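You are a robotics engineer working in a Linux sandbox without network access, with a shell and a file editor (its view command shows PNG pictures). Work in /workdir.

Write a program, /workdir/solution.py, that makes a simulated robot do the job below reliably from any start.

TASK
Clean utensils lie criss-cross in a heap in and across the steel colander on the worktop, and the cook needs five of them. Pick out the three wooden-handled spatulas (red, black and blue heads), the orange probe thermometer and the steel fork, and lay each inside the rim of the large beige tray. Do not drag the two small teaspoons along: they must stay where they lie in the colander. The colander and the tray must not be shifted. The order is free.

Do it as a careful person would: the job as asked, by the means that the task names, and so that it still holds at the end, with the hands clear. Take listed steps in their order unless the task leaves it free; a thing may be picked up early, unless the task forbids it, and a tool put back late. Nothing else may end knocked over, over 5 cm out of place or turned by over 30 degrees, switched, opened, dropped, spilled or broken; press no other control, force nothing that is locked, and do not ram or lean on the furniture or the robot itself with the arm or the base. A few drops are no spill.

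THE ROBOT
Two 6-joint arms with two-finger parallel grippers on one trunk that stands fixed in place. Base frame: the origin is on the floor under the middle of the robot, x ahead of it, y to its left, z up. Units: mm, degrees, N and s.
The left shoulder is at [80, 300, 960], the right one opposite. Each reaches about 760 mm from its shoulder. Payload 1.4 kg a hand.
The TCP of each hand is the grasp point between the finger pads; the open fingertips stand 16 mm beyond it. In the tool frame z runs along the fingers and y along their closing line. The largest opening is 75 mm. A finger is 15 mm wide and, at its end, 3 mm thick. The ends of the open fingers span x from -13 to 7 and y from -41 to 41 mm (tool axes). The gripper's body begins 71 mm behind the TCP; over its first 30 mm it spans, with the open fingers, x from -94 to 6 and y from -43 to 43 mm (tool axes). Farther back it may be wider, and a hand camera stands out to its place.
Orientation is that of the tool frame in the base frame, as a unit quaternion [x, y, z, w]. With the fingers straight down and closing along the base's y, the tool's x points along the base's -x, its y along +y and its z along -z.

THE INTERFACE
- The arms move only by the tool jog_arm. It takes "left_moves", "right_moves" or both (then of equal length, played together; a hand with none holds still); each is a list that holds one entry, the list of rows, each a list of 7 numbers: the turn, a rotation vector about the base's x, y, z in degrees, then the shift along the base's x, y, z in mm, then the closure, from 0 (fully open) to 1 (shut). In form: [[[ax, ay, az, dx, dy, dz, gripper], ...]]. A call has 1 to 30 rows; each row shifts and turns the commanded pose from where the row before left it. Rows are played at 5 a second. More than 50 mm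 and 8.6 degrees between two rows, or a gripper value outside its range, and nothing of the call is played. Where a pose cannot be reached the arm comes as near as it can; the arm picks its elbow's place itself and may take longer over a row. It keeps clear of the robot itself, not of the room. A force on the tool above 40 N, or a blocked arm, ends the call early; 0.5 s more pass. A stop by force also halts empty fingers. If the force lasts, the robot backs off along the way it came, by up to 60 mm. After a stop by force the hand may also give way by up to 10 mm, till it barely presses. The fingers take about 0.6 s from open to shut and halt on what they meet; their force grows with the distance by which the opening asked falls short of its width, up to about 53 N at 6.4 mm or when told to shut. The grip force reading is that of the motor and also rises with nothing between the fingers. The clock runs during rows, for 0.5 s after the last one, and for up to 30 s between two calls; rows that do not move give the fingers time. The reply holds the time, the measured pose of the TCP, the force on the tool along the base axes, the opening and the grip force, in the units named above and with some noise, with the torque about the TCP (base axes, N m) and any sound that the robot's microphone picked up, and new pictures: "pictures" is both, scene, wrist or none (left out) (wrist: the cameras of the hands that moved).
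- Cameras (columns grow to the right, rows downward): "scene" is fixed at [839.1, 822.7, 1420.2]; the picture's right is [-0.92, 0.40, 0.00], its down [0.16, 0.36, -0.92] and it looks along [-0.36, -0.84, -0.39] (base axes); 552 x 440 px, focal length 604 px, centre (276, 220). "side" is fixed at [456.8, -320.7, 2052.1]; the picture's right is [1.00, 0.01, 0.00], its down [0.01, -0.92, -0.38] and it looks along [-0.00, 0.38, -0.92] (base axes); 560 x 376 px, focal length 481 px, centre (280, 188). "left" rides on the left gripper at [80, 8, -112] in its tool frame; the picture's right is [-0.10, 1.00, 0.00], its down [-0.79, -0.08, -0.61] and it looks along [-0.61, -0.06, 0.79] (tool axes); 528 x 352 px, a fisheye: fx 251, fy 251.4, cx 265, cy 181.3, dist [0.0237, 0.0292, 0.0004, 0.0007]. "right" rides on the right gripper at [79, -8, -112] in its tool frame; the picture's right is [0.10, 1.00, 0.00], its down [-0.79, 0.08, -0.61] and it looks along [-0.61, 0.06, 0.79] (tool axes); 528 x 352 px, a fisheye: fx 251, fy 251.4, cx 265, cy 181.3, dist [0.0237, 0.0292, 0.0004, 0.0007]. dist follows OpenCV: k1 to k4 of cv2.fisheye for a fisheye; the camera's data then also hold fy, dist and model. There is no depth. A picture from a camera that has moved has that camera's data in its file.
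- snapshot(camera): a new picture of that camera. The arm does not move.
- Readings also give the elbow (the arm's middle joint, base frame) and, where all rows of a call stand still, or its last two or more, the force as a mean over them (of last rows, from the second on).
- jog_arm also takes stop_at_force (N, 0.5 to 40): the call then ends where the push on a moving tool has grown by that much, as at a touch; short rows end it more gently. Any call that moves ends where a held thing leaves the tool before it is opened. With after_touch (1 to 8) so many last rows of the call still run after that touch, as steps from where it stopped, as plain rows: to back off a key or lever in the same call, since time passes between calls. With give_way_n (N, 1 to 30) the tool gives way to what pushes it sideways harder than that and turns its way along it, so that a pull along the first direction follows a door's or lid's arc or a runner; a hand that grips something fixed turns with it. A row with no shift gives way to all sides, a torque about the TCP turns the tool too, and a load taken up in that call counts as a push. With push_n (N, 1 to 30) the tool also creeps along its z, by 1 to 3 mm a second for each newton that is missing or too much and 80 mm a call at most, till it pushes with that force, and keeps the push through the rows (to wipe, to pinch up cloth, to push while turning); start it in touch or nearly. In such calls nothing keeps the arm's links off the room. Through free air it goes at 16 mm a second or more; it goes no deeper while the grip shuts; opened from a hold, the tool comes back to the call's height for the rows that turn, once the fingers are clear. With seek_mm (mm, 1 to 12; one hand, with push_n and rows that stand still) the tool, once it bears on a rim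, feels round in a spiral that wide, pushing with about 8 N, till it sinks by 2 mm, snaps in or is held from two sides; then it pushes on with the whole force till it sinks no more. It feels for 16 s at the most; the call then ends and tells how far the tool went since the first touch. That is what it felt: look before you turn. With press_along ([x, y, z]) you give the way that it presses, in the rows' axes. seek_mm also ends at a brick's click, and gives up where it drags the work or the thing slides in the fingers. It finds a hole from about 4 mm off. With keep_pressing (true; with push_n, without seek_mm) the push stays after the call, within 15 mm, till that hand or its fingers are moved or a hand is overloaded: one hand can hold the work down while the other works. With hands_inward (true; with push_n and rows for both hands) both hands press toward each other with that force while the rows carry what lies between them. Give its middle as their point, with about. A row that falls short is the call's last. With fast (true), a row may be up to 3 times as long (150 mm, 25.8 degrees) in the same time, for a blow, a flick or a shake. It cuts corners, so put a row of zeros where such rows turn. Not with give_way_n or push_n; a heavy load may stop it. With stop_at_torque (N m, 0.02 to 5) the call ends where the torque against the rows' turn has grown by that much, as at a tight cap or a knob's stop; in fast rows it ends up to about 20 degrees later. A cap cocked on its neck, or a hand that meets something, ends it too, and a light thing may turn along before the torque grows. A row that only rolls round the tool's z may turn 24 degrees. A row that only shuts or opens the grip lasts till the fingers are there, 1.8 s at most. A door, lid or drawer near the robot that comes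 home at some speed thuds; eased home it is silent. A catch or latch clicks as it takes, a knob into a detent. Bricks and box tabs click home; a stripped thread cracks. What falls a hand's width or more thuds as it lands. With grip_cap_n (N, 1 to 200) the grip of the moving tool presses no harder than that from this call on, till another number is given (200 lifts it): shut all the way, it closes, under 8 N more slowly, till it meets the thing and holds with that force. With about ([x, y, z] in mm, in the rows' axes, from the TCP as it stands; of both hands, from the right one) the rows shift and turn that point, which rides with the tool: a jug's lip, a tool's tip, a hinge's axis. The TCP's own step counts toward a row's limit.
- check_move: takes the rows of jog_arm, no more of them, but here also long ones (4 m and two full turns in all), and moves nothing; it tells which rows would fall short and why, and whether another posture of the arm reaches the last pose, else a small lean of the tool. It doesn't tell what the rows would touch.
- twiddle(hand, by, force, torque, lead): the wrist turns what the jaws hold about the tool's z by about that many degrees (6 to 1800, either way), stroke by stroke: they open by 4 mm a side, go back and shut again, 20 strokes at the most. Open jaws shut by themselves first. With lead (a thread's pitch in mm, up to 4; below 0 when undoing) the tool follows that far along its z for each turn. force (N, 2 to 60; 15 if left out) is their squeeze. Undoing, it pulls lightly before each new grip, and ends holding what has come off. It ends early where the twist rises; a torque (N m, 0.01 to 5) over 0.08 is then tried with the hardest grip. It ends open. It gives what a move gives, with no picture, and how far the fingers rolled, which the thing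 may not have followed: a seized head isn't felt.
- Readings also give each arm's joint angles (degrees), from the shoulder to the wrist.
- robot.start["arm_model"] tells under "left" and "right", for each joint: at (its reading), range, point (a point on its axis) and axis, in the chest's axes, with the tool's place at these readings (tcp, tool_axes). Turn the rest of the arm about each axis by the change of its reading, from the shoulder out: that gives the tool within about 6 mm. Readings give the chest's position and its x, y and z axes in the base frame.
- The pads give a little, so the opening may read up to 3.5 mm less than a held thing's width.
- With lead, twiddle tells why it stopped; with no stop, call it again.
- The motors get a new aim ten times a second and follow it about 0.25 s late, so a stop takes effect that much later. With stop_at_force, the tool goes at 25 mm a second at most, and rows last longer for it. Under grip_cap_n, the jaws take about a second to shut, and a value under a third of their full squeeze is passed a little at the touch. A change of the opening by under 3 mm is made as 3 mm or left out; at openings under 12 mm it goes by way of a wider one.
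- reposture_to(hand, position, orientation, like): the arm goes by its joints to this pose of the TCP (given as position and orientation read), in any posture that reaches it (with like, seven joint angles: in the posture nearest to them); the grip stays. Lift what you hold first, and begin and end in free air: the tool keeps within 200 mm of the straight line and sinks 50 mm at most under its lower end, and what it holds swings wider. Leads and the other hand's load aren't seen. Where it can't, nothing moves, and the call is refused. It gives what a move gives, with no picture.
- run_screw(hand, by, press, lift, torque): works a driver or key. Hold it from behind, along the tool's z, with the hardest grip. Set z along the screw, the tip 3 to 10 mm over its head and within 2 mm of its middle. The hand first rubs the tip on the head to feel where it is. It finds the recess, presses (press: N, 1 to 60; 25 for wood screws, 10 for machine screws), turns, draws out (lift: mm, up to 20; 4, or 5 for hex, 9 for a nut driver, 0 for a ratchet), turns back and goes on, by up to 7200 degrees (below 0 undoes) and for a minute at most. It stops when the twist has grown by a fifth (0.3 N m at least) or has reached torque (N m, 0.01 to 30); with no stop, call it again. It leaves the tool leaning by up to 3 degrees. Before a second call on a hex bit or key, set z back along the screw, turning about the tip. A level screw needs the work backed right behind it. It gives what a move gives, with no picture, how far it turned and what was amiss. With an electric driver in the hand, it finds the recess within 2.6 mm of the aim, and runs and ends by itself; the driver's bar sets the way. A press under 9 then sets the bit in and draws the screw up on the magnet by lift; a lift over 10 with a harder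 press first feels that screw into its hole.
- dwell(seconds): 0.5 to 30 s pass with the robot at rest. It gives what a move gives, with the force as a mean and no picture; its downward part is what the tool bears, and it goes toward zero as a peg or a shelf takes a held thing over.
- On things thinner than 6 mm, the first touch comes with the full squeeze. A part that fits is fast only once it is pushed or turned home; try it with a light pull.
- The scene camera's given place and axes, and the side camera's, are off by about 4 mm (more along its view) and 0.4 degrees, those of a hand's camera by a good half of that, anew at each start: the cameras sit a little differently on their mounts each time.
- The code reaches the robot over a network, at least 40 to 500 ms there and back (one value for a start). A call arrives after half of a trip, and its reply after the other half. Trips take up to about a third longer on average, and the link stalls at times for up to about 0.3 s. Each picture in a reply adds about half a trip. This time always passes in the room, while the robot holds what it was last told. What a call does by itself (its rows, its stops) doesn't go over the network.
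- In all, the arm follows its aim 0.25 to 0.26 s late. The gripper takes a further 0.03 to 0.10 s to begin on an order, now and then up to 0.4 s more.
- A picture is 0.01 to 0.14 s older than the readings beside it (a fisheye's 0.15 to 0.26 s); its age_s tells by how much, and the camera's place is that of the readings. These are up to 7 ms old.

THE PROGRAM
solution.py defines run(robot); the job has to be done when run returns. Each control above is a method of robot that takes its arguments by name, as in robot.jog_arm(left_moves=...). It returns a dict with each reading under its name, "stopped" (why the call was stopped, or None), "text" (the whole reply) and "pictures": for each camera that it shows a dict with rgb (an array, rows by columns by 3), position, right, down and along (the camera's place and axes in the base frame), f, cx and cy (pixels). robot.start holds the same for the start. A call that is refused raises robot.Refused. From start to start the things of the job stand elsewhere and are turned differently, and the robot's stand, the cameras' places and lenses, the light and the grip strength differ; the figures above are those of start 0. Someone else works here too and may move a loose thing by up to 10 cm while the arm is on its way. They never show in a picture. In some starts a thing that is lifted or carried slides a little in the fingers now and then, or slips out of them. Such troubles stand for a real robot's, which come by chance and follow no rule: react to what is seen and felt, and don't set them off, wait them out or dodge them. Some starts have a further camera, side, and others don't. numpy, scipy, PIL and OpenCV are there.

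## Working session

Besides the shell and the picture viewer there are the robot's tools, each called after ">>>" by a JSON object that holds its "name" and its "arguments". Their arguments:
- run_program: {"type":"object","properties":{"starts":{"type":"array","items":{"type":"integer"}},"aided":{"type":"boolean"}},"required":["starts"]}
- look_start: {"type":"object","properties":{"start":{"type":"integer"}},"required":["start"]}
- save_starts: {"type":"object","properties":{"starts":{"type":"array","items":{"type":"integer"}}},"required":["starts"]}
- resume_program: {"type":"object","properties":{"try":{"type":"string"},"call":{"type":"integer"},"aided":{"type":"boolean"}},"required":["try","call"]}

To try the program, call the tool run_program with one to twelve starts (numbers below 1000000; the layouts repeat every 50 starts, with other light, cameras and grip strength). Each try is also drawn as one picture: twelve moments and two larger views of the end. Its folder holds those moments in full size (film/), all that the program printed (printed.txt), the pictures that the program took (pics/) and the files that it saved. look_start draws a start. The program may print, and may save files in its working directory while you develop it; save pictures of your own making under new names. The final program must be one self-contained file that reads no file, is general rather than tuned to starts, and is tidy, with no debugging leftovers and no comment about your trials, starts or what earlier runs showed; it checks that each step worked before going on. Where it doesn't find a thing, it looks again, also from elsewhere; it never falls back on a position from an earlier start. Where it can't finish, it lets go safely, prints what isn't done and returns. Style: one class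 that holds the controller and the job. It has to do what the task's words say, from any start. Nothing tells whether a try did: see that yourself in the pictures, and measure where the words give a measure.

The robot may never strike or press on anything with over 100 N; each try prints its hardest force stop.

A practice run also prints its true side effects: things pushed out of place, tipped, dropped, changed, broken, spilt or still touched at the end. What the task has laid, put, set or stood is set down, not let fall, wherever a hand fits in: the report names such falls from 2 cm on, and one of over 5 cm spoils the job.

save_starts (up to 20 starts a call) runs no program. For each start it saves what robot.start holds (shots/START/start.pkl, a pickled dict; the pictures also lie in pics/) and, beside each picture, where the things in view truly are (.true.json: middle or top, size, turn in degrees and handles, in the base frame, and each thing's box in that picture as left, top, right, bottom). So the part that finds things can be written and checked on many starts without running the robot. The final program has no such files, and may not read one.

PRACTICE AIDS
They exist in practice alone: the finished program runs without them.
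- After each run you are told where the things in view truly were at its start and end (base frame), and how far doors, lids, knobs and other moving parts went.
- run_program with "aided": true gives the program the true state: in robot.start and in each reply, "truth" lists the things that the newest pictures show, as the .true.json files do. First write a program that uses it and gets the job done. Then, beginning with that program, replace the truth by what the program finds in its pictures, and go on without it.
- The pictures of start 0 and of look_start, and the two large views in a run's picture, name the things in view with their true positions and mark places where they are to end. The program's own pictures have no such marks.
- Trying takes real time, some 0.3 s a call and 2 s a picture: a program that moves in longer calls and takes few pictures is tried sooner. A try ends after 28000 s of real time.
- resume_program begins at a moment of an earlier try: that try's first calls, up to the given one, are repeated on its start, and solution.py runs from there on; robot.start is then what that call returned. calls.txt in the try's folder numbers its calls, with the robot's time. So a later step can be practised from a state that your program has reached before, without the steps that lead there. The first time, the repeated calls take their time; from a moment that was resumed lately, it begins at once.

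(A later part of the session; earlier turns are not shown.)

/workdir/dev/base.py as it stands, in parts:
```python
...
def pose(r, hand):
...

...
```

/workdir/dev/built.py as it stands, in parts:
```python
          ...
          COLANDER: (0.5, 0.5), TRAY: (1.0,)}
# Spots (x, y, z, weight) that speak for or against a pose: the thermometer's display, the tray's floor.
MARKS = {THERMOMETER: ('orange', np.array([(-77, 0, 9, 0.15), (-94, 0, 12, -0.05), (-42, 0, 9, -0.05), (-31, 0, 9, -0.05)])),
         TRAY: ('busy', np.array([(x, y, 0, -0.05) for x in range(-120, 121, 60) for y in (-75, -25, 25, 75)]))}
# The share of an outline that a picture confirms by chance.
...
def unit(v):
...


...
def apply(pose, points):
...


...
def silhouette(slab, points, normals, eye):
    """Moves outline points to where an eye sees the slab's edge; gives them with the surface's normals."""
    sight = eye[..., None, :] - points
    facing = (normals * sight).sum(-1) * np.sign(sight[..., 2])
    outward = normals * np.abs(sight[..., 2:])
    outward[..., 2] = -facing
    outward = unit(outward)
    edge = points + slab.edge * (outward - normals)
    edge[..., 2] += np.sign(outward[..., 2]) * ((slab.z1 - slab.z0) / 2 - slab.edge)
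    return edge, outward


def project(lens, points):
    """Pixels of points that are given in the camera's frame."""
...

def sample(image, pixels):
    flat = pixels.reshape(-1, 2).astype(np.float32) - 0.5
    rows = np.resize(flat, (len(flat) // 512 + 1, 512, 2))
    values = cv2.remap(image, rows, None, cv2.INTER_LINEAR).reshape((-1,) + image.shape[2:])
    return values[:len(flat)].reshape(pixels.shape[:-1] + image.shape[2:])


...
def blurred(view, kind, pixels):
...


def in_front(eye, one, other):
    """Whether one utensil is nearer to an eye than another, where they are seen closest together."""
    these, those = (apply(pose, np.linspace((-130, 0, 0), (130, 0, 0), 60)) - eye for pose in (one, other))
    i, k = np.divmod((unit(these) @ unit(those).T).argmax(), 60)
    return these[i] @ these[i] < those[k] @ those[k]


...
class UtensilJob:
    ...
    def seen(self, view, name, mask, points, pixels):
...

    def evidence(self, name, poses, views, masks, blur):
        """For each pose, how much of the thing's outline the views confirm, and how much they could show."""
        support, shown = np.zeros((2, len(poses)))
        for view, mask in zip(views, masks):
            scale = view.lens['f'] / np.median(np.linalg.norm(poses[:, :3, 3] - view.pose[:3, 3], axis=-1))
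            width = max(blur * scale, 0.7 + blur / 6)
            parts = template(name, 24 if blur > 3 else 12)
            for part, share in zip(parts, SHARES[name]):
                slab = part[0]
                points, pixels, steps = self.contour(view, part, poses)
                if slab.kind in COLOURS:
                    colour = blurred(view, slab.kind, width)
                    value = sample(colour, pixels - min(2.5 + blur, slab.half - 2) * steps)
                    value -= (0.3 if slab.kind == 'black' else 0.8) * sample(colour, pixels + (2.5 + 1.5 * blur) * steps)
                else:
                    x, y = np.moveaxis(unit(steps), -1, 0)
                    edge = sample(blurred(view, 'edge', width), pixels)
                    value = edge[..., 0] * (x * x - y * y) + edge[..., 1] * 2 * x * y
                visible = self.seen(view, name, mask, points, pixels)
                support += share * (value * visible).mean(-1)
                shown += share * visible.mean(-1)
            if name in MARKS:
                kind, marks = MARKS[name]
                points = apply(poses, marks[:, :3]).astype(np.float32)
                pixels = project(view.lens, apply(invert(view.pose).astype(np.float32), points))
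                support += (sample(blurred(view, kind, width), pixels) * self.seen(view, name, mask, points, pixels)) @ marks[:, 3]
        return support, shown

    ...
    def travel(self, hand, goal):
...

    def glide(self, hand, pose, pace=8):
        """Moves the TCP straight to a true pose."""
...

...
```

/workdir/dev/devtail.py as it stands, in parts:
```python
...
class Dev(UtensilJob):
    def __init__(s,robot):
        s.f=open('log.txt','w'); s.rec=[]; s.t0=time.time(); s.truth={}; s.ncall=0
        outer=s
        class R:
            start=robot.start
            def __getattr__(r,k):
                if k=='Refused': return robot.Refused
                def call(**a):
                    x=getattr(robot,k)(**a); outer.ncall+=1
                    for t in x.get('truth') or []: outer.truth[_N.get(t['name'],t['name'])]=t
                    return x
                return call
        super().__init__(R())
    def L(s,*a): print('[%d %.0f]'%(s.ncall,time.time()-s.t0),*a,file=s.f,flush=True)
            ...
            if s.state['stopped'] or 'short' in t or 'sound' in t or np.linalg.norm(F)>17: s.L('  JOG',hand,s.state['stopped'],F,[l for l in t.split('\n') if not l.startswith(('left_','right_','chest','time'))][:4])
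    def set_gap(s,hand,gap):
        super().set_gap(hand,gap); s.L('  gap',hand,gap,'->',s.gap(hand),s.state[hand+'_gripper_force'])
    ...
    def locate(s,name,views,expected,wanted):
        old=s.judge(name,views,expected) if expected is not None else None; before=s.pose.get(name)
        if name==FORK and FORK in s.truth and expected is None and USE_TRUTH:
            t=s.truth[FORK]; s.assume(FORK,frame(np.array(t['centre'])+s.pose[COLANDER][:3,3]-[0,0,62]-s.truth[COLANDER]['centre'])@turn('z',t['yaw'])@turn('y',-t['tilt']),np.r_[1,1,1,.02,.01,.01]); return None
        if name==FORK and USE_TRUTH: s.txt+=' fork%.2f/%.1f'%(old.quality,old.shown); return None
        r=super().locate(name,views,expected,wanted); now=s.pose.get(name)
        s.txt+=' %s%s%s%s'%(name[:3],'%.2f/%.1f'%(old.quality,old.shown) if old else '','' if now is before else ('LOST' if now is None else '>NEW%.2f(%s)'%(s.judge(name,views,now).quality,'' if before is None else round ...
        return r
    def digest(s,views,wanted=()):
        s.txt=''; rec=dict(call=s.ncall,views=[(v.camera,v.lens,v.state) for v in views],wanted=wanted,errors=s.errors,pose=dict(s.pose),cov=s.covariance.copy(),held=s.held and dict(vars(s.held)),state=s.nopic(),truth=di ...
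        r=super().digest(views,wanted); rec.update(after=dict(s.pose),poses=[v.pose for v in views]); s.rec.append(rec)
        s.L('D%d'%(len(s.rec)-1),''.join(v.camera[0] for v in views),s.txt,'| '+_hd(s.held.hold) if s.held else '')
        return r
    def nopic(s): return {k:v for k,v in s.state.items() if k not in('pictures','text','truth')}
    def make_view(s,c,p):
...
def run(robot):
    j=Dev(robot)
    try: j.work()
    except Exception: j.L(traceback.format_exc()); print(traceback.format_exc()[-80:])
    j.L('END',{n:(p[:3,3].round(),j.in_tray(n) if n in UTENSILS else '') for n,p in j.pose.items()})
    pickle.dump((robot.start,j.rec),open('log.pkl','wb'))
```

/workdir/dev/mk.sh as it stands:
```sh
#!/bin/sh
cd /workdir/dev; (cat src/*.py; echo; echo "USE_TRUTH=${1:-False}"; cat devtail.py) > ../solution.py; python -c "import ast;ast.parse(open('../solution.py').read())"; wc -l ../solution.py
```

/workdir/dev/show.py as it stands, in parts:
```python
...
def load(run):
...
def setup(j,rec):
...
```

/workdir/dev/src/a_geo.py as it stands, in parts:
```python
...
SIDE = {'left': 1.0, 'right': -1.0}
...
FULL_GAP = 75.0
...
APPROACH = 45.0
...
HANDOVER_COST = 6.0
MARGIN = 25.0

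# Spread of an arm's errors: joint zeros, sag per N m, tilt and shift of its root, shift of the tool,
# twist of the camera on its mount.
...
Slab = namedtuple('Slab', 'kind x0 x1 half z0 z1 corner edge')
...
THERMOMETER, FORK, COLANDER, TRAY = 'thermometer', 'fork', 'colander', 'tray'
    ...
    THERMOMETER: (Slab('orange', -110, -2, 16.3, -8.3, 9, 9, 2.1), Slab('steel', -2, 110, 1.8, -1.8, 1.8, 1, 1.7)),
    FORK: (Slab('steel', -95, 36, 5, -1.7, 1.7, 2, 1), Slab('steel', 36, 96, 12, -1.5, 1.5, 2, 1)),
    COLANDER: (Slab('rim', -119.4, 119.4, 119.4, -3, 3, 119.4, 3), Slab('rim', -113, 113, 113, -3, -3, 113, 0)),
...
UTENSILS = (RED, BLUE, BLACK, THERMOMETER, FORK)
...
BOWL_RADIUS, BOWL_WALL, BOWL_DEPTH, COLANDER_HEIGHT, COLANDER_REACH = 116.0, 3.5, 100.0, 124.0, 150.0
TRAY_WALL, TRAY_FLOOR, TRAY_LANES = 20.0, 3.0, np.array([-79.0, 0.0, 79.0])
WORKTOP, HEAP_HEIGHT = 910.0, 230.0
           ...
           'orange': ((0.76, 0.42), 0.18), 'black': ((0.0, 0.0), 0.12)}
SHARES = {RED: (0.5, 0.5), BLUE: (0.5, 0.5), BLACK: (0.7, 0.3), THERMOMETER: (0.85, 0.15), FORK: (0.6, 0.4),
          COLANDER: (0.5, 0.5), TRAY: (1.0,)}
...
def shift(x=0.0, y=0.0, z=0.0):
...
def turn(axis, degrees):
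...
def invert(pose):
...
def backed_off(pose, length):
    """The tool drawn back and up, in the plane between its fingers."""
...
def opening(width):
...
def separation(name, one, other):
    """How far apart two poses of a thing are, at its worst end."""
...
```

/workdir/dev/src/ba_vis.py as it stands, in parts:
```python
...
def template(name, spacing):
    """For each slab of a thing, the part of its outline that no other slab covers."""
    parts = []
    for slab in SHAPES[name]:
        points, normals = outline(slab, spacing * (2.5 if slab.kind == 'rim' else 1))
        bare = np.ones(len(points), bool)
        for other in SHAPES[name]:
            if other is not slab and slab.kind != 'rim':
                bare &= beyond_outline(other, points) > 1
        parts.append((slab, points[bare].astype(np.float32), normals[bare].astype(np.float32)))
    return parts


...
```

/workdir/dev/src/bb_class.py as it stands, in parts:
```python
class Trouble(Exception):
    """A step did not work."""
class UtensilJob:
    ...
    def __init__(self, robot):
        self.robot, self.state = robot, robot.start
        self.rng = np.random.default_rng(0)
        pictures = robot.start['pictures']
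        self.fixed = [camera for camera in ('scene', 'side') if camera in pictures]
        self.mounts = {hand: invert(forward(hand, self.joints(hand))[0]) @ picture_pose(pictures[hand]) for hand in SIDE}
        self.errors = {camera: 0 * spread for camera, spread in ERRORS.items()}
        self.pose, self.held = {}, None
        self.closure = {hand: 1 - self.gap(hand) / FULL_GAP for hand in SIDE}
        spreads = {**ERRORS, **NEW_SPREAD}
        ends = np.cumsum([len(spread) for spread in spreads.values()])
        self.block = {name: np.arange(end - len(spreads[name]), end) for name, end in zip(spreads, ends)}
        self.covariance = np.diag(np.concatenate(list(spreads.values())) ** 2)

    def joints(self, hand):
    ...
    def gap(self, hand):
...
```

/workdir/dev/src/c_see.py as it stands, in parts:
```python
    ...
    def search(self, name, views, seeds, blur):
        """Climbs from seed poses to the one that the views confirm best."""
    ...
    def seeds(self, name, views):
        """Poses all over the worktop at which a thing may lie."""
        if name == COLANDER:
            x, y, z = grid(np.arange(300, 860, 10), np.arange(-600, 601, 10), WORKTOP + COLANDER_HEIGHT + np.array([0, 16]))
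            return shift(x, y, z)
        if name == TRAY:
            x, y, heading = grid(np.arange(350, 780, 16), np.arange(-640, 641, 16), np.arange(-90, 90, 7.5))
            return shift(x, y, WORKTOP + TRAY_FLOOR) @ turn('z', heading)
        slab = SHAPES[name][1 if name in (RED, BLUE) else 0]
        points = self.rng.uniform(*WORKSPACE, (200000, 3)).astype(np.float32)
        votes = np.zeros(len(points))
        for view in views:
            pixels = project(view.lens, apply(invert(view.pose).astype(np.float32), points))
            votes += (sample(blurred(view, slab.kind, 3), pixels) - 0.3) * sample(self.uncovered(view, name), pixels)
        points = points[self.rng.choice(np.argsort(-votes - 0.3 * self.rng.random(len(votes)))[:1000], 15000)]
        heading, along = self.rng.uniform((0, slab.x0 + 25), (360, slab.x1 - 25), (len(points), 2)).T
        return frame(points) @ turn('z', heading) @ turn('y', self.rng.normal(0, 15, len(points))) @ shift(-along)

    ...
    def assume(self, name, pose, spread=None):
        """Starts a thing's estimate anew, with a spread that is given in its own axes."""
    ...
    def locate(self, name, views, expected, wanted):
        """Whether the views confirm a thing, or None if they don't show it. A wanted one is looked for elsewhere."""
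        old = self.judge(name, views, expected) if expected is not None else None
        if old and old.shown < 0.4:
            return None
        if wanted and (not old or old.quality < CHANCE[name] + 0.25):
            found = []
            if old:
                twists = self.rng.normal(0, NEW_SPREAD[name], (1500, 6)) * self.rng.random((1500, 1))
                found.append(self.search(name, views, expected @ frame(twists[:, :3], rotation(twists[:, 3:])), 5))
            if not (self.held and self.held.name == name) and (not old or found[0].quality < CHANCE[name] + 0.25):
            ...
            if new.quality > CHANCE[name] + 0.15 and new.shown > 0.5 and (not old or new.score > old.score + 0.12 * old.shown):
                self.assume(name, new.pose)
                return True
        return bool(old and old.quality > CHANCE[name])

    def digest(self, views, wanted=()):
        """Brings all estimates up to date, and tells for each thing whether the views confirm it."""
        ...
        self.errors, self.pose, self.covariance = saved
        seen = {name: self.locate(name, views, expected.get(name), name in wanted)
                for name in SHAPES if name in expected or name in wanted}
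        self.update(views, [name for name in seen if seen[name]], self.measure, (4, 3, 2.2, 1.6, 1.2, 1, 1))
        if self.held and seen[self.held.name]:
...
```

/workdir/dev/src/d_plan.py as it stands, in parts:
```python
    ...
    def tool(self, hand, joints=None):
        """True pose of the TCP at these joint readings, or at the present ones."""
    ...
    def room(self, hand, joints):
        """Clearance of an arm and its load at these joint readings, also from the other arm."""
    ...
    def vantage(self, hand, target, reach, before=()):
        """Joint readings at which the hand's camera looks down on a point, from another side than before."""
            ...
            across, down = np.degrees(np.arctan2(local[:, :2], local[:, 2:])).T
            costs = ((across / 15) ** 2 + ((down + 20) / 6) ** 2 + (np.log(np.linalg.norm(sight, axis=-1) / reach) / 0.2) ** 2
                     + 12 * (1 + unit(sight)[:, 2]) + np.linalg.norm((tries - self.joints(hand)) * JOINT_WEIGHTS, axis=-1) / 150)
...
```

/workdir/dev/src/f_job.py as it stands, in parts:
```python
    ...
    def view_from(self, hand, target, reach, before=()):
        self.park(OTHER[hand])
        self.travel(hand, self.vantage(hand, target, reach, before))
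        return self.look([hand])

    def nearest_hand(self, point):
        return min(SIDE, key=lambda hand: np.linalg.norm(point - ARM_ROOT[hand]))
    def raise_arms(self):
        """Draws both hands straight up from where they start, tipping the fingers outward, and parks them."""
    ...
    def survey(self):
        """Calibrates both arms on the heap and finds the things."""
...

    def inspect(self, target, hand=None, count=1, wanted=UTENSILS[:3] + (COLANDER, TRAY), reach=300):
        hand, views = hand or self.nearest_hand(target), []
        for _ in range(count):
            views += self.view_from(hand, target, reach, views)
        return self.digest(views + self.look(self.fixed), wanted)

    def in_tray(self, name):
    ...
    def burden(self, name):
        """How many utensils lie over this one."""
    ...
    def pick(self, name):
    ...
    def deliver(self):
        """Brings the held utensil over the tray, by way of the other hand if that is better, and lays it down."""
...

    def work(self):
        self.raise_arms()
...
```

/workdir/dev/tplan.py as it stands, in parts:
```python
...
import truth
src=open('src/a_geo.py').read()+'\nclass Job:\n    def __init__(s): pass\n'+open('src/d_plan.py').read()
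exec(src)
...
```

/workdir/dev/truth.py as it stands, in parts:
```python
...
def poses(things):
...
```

View /workdir/dev/v.png

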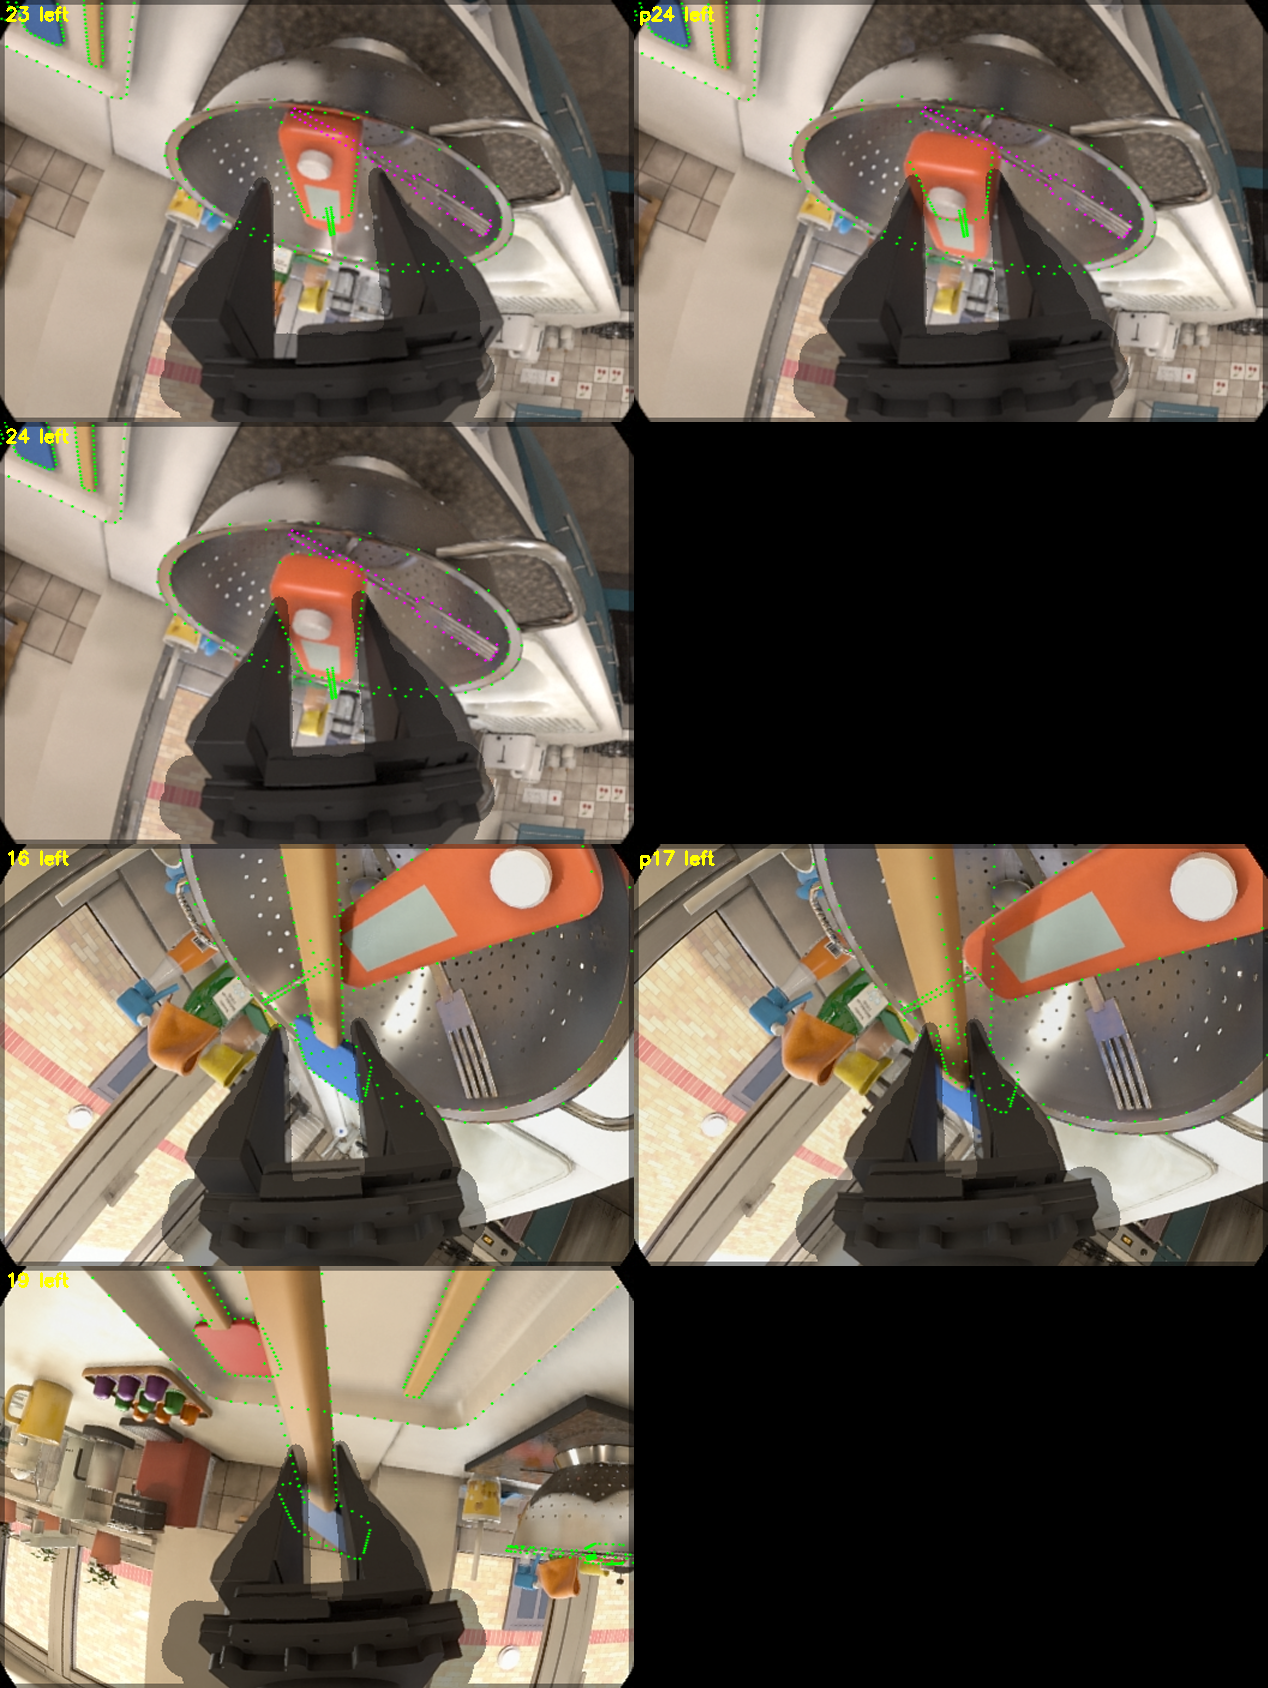

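```bash
cd /workdir/dev; python - <<'E'
def sub(p,*pairs):
    s=open(p).read()
    for a,b in pairs:
        assert a in s,(p,a); s=s.replace(a,b)
    open(p,'w').write(s)
sub('src/a_geo.py',
("Slab('steel', 36, 96, 12, -1.5, 1.5, 2, 1)),","Slab('steel', 36, 96, 12, -1.5, 1.5, 2, 1),\n           Slab('tines', 56, 96, 5, -1.5, 1.5, 1, 1)),"),
("FORK: (0.6, 0.4),","FORK: (0.45, 0.3, 0.25),"),
("TRAY_WALL, TRAY_FLOOR,","FORK_SAG = 60.0\nTRAY_WALL, TRAY_FLOOR,"),
("MARGIN = 25.0\n","MARGIN = 25.0\nATTEMPTS = 24\n"))
sub('src/ba_vis.py',("if other is not slab and slab.kind != 'rim':","if other is not slab and slab.kind not in ('rim', 'tines'):"))
sub('src/bb_class.py',
("self.closure = {hand: 1 - self.gap(hand) / FULL_GAP for hand in SIDE}","self.closure = dict.fromkeys(SIDE, 0.0)\n        self.failures = dict.fromkeys(UTENSILS, 0)\n        self.spot = None"))
sub('src/c_see.py',
("""        slab = SHAPES[name][1 if""","""        if name == FORK:
            heading, pitch, roll, x, y = self.rng.uniform((0, -45, -25, -170, -170), (360, 45, 25, 170, 170), (40000, 5)).T
            in_bowl = self.pose[COLANDER] @ turn('z', heading) @ turn('y', pitch) @ turn('x', roll) @ shift(z=-FORK_SAG)
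            return np.concatenate([in_bowl[:12000], shift(self.spot[0] + x, self.spot[1] + y, WORKTOP + 10) @ turn('z', heading)])
        slab = SHAPES[name][1 if"""),
("""                self.assume(name, new.pose)
                return True
""","""                if old and name not in UTENSILS:
                    self.carry_along(name, new.pose)
                self.assume(name, new.pose)
                return True
"""),
("""    def digest(self""","""    def carry_along(self, container, pose):
        \"\"\"Shifts the estimates of what lies in a container that has turned up elsewhere.\"\"\"
        for name in UTENSILS:
            if name in self.pose and np.linalg.norm((self.pose[name] - self.pose[container])[:3, 3]) < COLANDER_REACH:
                self.assume(name, pose @ invert(self.pose[container]) @ self.pose[name])

    def digest(self"""),
("""        seen = {name: self.locate(name, views, expected.get(name), name in wanted)
                for name in SHAPES if name in expected or name in wanted}
""","""        seen = {name: self.locate(name, views, expected.get(name), name in wanted)
                for name in SHAPES if name in expected or name in wanted}
"""))
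sub('src/d_plan.py',("((down + 20) / 6) ** 2","((down + 22) / 6) ** 2"))
s=open('src/f_job.py').read()
a=s.index('    def work(self)')
s=s[:a]+'''    def choose(self, left):
        """The utensil to go for next: a spatula that is unaccounted for, else one that nothing lies on."""
        def rank(name):
            hidden = 0.5 if name in (THERMOMETER, FORK) else -1
            return (self.burden(name) if name in self.pose else hidden) + self.failures[name] // 3, UTENSILS.index(name)
        return min(left, key=rank)

    def find(self, name):
        """Takes a fresh look at a utensil: where it was last known, else in and round the colander and the tray."""
        colander, tray = self.pose[COLANDER][:3, 3] - [0, 0, 40], self.pose[TRAY][:3, 3]
        spots = [colander, tray, (colander + tray) / 2] + [colander + offset for offset in ((0, 200, -80), (-180, 0, -80), (180, 0, -80))]
        if name in self.pose and np.linalg.norm(self.pose[name][:3, 3] - colander) > BOWL_RADIUS:
            spots.insert(0, self.pose[name][:3, 3])
        count = {THERMOMETER: 2, FORK: 3}.get(name, 1 if name in self.pose and not self.failures[name] else 2)
        for spot in spots:
            if name == THERMOMETER:
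                self.pose.pop(name, None)
            wanted = set(UTENSILS[:4] + (name, COLANDER, TRAY))
            if self.inspect(spot, count, wanted, 230 if name == FORK else 280)[name]:
                return
            count = max(count, 2)
        self.pose.pop(name, None)
        raise Trouble('the %s was not found' % name)

    def recover(self):
        """Gets the hands clear after a step that did not work, keeping hold of what they still carry."""
        if self.held and self.gap(self.held.hand) < 0.3 * self.held.width - 0.5:
            below = self.tool(self.held.hand) @ invert(self.held.hold)
            below[2, 3] = WORKTOP + 20
            self.assume(self.held.name, below)
            self.held = None
        for hand in SIDE:
            if not self.held or self.held.hand != hand:
                if self.closure[hand] == 1:
                    self.set_gap(hand, opening(self.gap(hand)))
                if self.room(hand, self.joints(hand)) < MARGIN:
                    self.glide(hand, backed_off(self.tool(hand), APPROACH))

    def step(self):
        """Moves one more utensil; tells whether all were on the tray already."""
        if TRAY not in self.pose:
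            self.survey()
            self.inspect(self.pose[TRAY][:3, 3])
        if not self.held:
            left = [name for name in UTENSILS if not self.in_tray(name)]
            if not left:
                return True
            self.target = self.choose(left)
            self.find(self.target)
            left = [name for name in UTENSILS if not self.in_tray(name)]
            if self.target not in left or self.choose(left) != self.target:
                return False
            self.pick(self.target)
        self.deliver()
        if not self.inspect(self.pose[TRAY][:3, 3], wanted=[self.target, TRAY])[self.target]:
            self.find(self.target)
        return False

    def work(self):
        self.raise_arms()
        troubled = False
        for _ in range(ATTEMPTS):
            try:
                if troubled:
                    troubled = False
                    self.recover()
                if self.step():
                    break
            except (Trouble, self.robot.Refused) as trouble:
                self.complain(trouble)
                troubled = True
                if self.target:
                    self.failures[self.target] += 1

    def complain(self, trouble):
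        print('Trying again:', trouble)
'''
open('src/f_job.py','w').write(s)
sub('src/f_job.py',
("""    def inspect(self, target, hand=None, count=1, wanted=UTENSILS[:3] + (COLANDER, TRAY), reach=300):
        hand, views = hand or self.nearest_hand(target), []
        for _ in range(count):
            views += self.view_from(hand, target, reach, views)
""","""    def inspect(self, spot, count=1, wanted=(COLANDER, TRAY), reach=300):
        hand, views, self.spot = self.nearest_hand(spot), [], spot
        for _ in range(count):
            views += self.view_from(hand, spot, reach, views)
"""),
("""        self.travel(hand, self.vantage(hand, target, reach, before))
""","""        self.travel(hand, self.vantage(hand, target, reach, before))
        if self.closure[hand]:
            self.set_gap(hand, FULL_GAP)
"""))
sub('src/bb_class.py',("self.spot = None","self.spot = self.target = None"))
sub('devtail.py',
("    def set_gap(s,hand,gap):","""    def complain(s,t): s.L('TROUBLE',s.target,str(t)[:150])
    def follow(s,hand,corners,pace):
        q=s.joints(hand)
        try: super().follow(hand,corners,pace)
        finally: s.moves.append((s.ncall,hand,q,np.array(corners)[-1],s.joints(hand),pace,s.state['stopped'],'short' in s.state['text'],bool(s.held)))
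    def set_gap(s,hand,gap):"""),
("s.rec=[];","s.rec=[]; s.moves=[];"),
("    pickle.dump((robot.start,j.rec),open('log.pkl','wb'))","    pickle.dump((robot.start,j.rec),open('log.pkl','wb')); pickle.dump(j.moves,open('moves.pkl','wb'))"))
E
cat > tf.py <<'E'
from show import *
for run in sys.argv[1:]:
    j,recs=load(run); k=[i for i,r in enumerate(recs) if len(r['views'])>=4 and FORK in r['wanted'] and sum(c in SIDE for c,_,_ in r['views'])==3][0]
    for kk,sel in ((k,[0,1,2,3,4]),(k,[0,1,2,3]),(k,[0,1,3]),(k,[0,3]),(-1,[0,1,2]),(-1,[0,1])):
        vs=setup(j,recs[kk]); j.pose=dict(recs[kk]['after']); T=j.pose.pop(FORK); j.spot=j.pose[COLANDER if kk>0 else TRAY][:3,3]
        for v,P in zip(vs,recs[kk]['poses']): v.pose=P
        vs=[vs[i] for i in sel]; t=time.time(); S=j.seeds(FORK,vs)
        r=j.search(FORK,vs,S,8); t=time.time()-t
        far=S[separation(FORK,S,T)>70]; r2=j.search(FORK,vs,far,8)
        print(run,kk,sel,'q%.2f s%.2f shown%.1f err%.0f t%.1f | other q%.2f s%.2f err%.0f'%(r.quality,r.score,r.shown,separation(FORK,r.pose,T),t,r2.quality,r2.score,separation(FORK,r2.pose,T)))
E
python tf.py 007_start12 007_start0 007_start22
```

```text
007_start12 26 [0, 1, 2, 3, 4] q0.65 s1.23 shown3.5 err234 t2.6 | other q0.61 s1.08 err234
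007_start12 26 [0, 1, 2, 3] q0.61 s1.18 shown3.8 err4 t2.1 | other q0.56 s0.80 err228
007_start12 26 [0, 1, 3] q0.62 s0.82 shown2.6 err225 t1.6 | other q0.60 s0.71 err365
007_start12 26 [0, 3] q0.66 s0.70 shown1.9 err242 t1.0 | other q0.67 s0.67 err240
007_start12 -1 [0, 1, 2] q0.69 s1.14 shown2.8 err351 t1.5 | other q0.71 s1.18 err172
007_start12 -1 [0, 1] q0.72 s0.82 shown1.8 err341 t1.0 | other q0.72 s0.81 err334
007_start0 27 [0, 1, 2, 3, 4] q0.62 s1.22 shown3.7 err1 t2.5 | other q0.46 s0.67 err240
007_start0 27 [0, 1, 2, 3] q0.59 s0.97 shown3.2 err3 t2.2 | other q0.47 s0.62 err240
007_start0 27 [0, 1, 3] q0.63 s0.88 shown2.6 err6 t1.6 | other q0.51 s0.60 err241
007_start0 27 [0, 3] q0.61 s0.57 shown1.7 err10 t1.1 | other q0.55 s0.49 err241
007_start0 -1 [0, 1, 2] q0.67 s1.09 shown2.9 err314 t1.5 | other q0.68 s1.12 err310
007_start0 -1 [0, 1] q0.74 s0.84 shown1.8 err305 t1.0 | other q0.75 s0.85 err306
007_start22 27 [0, 1, 2, 3, 4] q0.85 s1.15 shown2.0 err403 t2.5 | other q0.86 s1.16 err401
007_start22 27 [0, 1, 2, 3] q0.88 s0.65 shown1.0 err409 t1.9 | other q0.88 s0.65 err398
007_start22 27 [0, 1, 3] q0.88 s0.65 shown1.0 err395 t1.5 | other q0.88 s0.65 err402
007_start22 27 [0, 3] q0.88 s0.65 shown1.0 err383 t1.0 | other q0.88 s0.65 err387
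007_start22 -1 [0, 1, 2] q0.64 s0.95 shown2.7 err178 t1.6 | other q0.64 s0.95 err179
007_start22 -1 [0, 1] q0.66 s0.65 shown1.7 err186 t1.0 | other q0.66 s0.64 err186
```

```bash
cd /workdir/dev; cat > ed.py <<'E'
def sub(p,*pairs):
    p=p if p.endswith('.py') else __import__('glob').glob('/workdir/dev/src/%s_*.py'%p)[0]
    s=open(p).read()
    for a,b in pairs:
        assert s.count(a)==1,(p,s.count(a),a); s=s.replace(a,b)
    open(p,'w').write(s)
def between(p,a,b,new):
    p=p if p.endswith('.py') else __import__('glob').glob('/workdir/dev/src/%s_*.py'%p)[0]
    s=open(p).read(); i=s.index(a); k=s.index(b,i) if b else len(s)
    open(p,'w').write(s[:i]+new+s[k:])
E
python - <<'E'
from ed import *
sub('a',("Slab('steel', 36, 96, 12, -1.5, 1.5, 2, 1),\n           Slab('tines', 56, 96, 5, -1.5, 1.5, 1, 1)),","Slab('steel', 36, 96, 12, -1.5, 1.5, 2, 1)),"),
("FORK: (0.45, 0.3, 0.25),","FORK: (0.45, 0.3),"),
("the thermometer's display, the tray's floor.","the thermometer's display, the tray's floor,\n# the fork's tines and the want of lengthwise edges round it."),
("         TRAY: ('busy'","""         FORK: ('edge', np.array([(x, y, 0, 0.03) for x in (61, 71, 81, 91) for y in (-6, 0, 6)]
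                                 + [(x, y, 0, -0.035) for x in (-115, -103, 20, 46, 104, 114) for y in (-5, 5) if x != 20]
                                 + [(x, y, 0, -0.03) for x in (-60, -20, 5, 27) for y in (-12, 12)]
                                 + [(x, y, 0, -0.03) for x in (62, 88) for y in (-19, 19)])),
         TRAY: ('busy'"""))
sub('a',("(-115, -103, 20, 46, 104, 114) for y in (-5, 5) if x != 20]","(-115, -103, 46, 104, 114) for y in (-5, 5)]"))
sub('ba',("if other is not slab and slab.kind not in ('rim', 'tines'):","if other is not slab and slab.kind != 'rim':"),
("def in_front(","""def facing(edge, normals):
    \"\"\"How well a picture's edges agree with these normals, from -1 to 1.\"\"\"
    x, y = np.moveaxis(unit(normals), -1, 0)
    return edge[..., 0] * (x * x - y * y) + edge[..., 1] * 2 * x * y


def in_front("""),
("    facing = (normals * sight)","    toward = (normals * sight)"),("= -facing","= -toward"))
sub('c',("""                    x, y = np.moveaxis(unit(steps), -1, 0)
                    edge = sample(blurred(view, 'edge', width), pixels)
                    value = edge[..., 0] * (x * x - y * y) + edge[..., 1] * 2 * x * y
""","""                    value = facing(sample(blurred(view, 'edge', width), pixels), steps)
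"""),
("""                points = apply(poses, marks[:, :3]).astype(np.float32)
                pixels = project(view.lens, apply(invert(view.pose).astype(np.float32), points))
                support += (sample(blurred(view, kind, width), pixels) * self.seen(view, name, mask, points, pixels)) @ marks[:, 3]
""","""                points = apply(poses.astype(np.float32), np.float32(marks[:, :3]))
                pixels = pixels_of(view, points)
                value = sample(blurred(view, kind, width), pixels)
                if kind == 'edge':
                    value = np.maximum(-facing(value, pixels_of(view, points + poses[:, None, :3, 0]) - pixels), 0)
                support += (value * self.seen(view, name, mask, points, pixels)) @ marks[:, 3]
"""),
("pixels = project(view.lens, apply(invert(view.pose).astype(np.float32), points))\n            votes","pixels = pixels_of(view, points)\n            votes"),
("(40000, 5)).T","(30000, 5)).T"),
("""            in_bowl = self.pose[COLANDER] @ turn('z', heading) @ turn('y', pitch) @ turn('x', roll) @ shift(z=-FORK_SAG)
            return np.concatenate([in_bowl[:12000], shift(self.spot[0] + x, self.spot[1] + y, WORKTOP + 10) @ turn('z', heading)])
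""","""            if np.linalg.norm((self.spot - self.pose[COLANDER][:3, 3])[:2]) > BOWL_RADIUS / 2:
                return shift(self.spot[0] + x, self.spot[1] + y, WORKTOP + 10) @ turn('z', heading)
            return (self.pose[COLANDER] @ turn('z', heading) @ turn('y', pitch) @ turn('x', roll) @ shift(z=-FORK_SAG))[:12000]
"""))
sub('ba',("def sample(","""def pixels_of(view, points):
    return project(view.lens, apply(invert(view.pose).astype(np.float32), points.astype(np.float32)))


def sample("""))
E
python tf.py 007_start12 007_start0 007_start22
```

```text
007_start12 26 [0, 1, 2, 3, 4] q0.81 s1.68 shown3.2 err4 t1.6 | other q0.45 s0.42 err241
007_start12 26 [0, 1, 2, 3] q0.87 s1.64 shown2.8 err5 t1.1 | other q0.47 s0.45 err244
007_start12 26 [0, 1, 3] q0.85 s1.11 shown1.9 err3 t0.9 | other q0.50 s0.40 err65
007_start12 26 [0, 3] q0.84 s0.68 shown1.1 err4 t0.6 | other q0.52 s0.29 err43
007_start12 -1 [0, 1, 2] q0.88 s0.96 shown1.5 err11 t1.6 | other q0.57 s0.59 err354
007_start12 -1 [0, 1] q0.58 s0.39 shown1.3 err356 t1.0 | other q0.63 s0.41 err358
007_start0 27 [0, 1, 2, 3, 4] q0.71 s1.30 shown3.1 err2 t1.4 | other q0.57 s0.85 err245
007_start0 27 [0, 1, 2, 3] q0.75 s1.21 shown2.6 err3 t1.2 | other q0.56 s0.70 err245
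007_start0 27 [0, 1, 3] q0.78 s1.06 shown2.1 err5 t0.9 | other q0.57 s0.59 err244
007_start0 27 [0, 3] q0.71 s0.60 shown1.3 err14 t0.7 | other q0.58 s0.42 err244
007_start0 -1 [0, 1, 2] q0.75 s0.74 shown1.5 err24 t1.9 | other q0.58 s0.64 err263
007_start0 -1 [0, 1] q0.97 s0.65 shown0.8 err95 t1.2 | other q0.97 s0.66 err95
007_start22 27 [0, 1, 2, 3, 4] q0.54 s0.62 shown2.5 err8 t1.5 | other q0.39 s0.23 err240
007_start22 27 [0, 1, 2, 3] q0.61 s0.65 shown2.0 err7 t1.3 | other q0.46 s0.33 err240
007_start22 27 [0, 1, 3] q0.71 s0.66 shown1.5 err8 t1.0 | other q0.46 s0.26 err168
007_start22 27 [0, 3] q0.87 s0.55 shown0.8 err20 t0.6 | other q0.51 s0.22 err73
007_start22 -1 [0, 1, 2] q0.81 s0.67 shown1.2 err242 t1.7 | other q0.74 s0.76 err244
007_start22 -1 [0, 1] q0.78 s0.61 shown1.1 err10 t1.1 | other q0.63 s0.46 err385
```

```bash
cd /workdir/dev; python - <<'E'
from ed import *
sub('devtail.py',("    try: j.work()\n","""    try:
        j.work()
        if EXTRA:
            keep=j.pose.pop(FORK,None); j.inspect(j.pose[COLANDER][:3,3]-[0,0,40],3,[FORK],230)
            if keep is not None: j.pose[FORK]=keep
"""),("_N={","EXTRA=True\n_N={"))
between('devtail.py',"        if name==FORK and FORK in s.truth","        r=super().locate","")
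sub('devtail.py',("s.L('D%d'%(len(s.rec)-1),''.join(v.camera[0] for v in views),s.txt,","s.L('D%d'%(len(s.rec)-1),''.join(v.camera[0] for v in views),s.txt,s.terr(),"),
("    def nopic(s)","""    def terr(s):
        n=s.target; t=s.truth.get(n)
        if not t or n not in s.pose or COLANDER not in s.truth or s.in_tray(n): return ''
        P=s.pose[n]; off=s.pose[COLANDER][:3,3]-[0,0,62]-s.truth[COLANDER]['centre']; d=P[:3,:3].T@(P[:3,3]-off-t['centre'])
        return '{%.0f %.0f %.0f y%.0f t%.0f/%.0f}'%(*d,(np.degrees(np.arctan2(P[1,0],P[0,0]))-t['yaw']+180)%360-180,np.degrees(np.arccos(P[2,2])),t['tilt'])
    def nopic(s)"""))
E
cat > brief.py <<'E'
import sys,re,glob
for a in sys.argv[1:]:
  for d in sorted(glob.glob('/workdir/runs/%s*'%a)):
    print('==',d.split('/')[-1]); last=None
    for l in open(d+'/log.txt'):
        l=l.rstrip()
        if 'settle' in l or ('gap' in l and ' 0 ->' not in l and 'TROUBLE' not in l): continue
        if re.match(r'\[\d+ \d+\] D',l):
            l=re.sub(r' (red|blu|bla|the|col|tra|for)(0\.[4-9]\d|1\.\d\d)/[\d.]+(?= |$)','',l); l=re.sub(r' \w\w\w-?[\d.]+/[\d.]+\?','',l)
            if not re.search('NEW|!!|/[\d.]+ ',l) and '|' not in l: continue
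        l=re.sub(r'^\[(\d+) \d+\]',r'\1',l); l=re.sub(r' +',' ',l).replace(' spatula','')
        if 'END' in l: l='END '+' '.join(re.findall(r'True|False',l))
        print(l[:190])
E
./mk.sh False
```

```text
1333 ../solution.py
```

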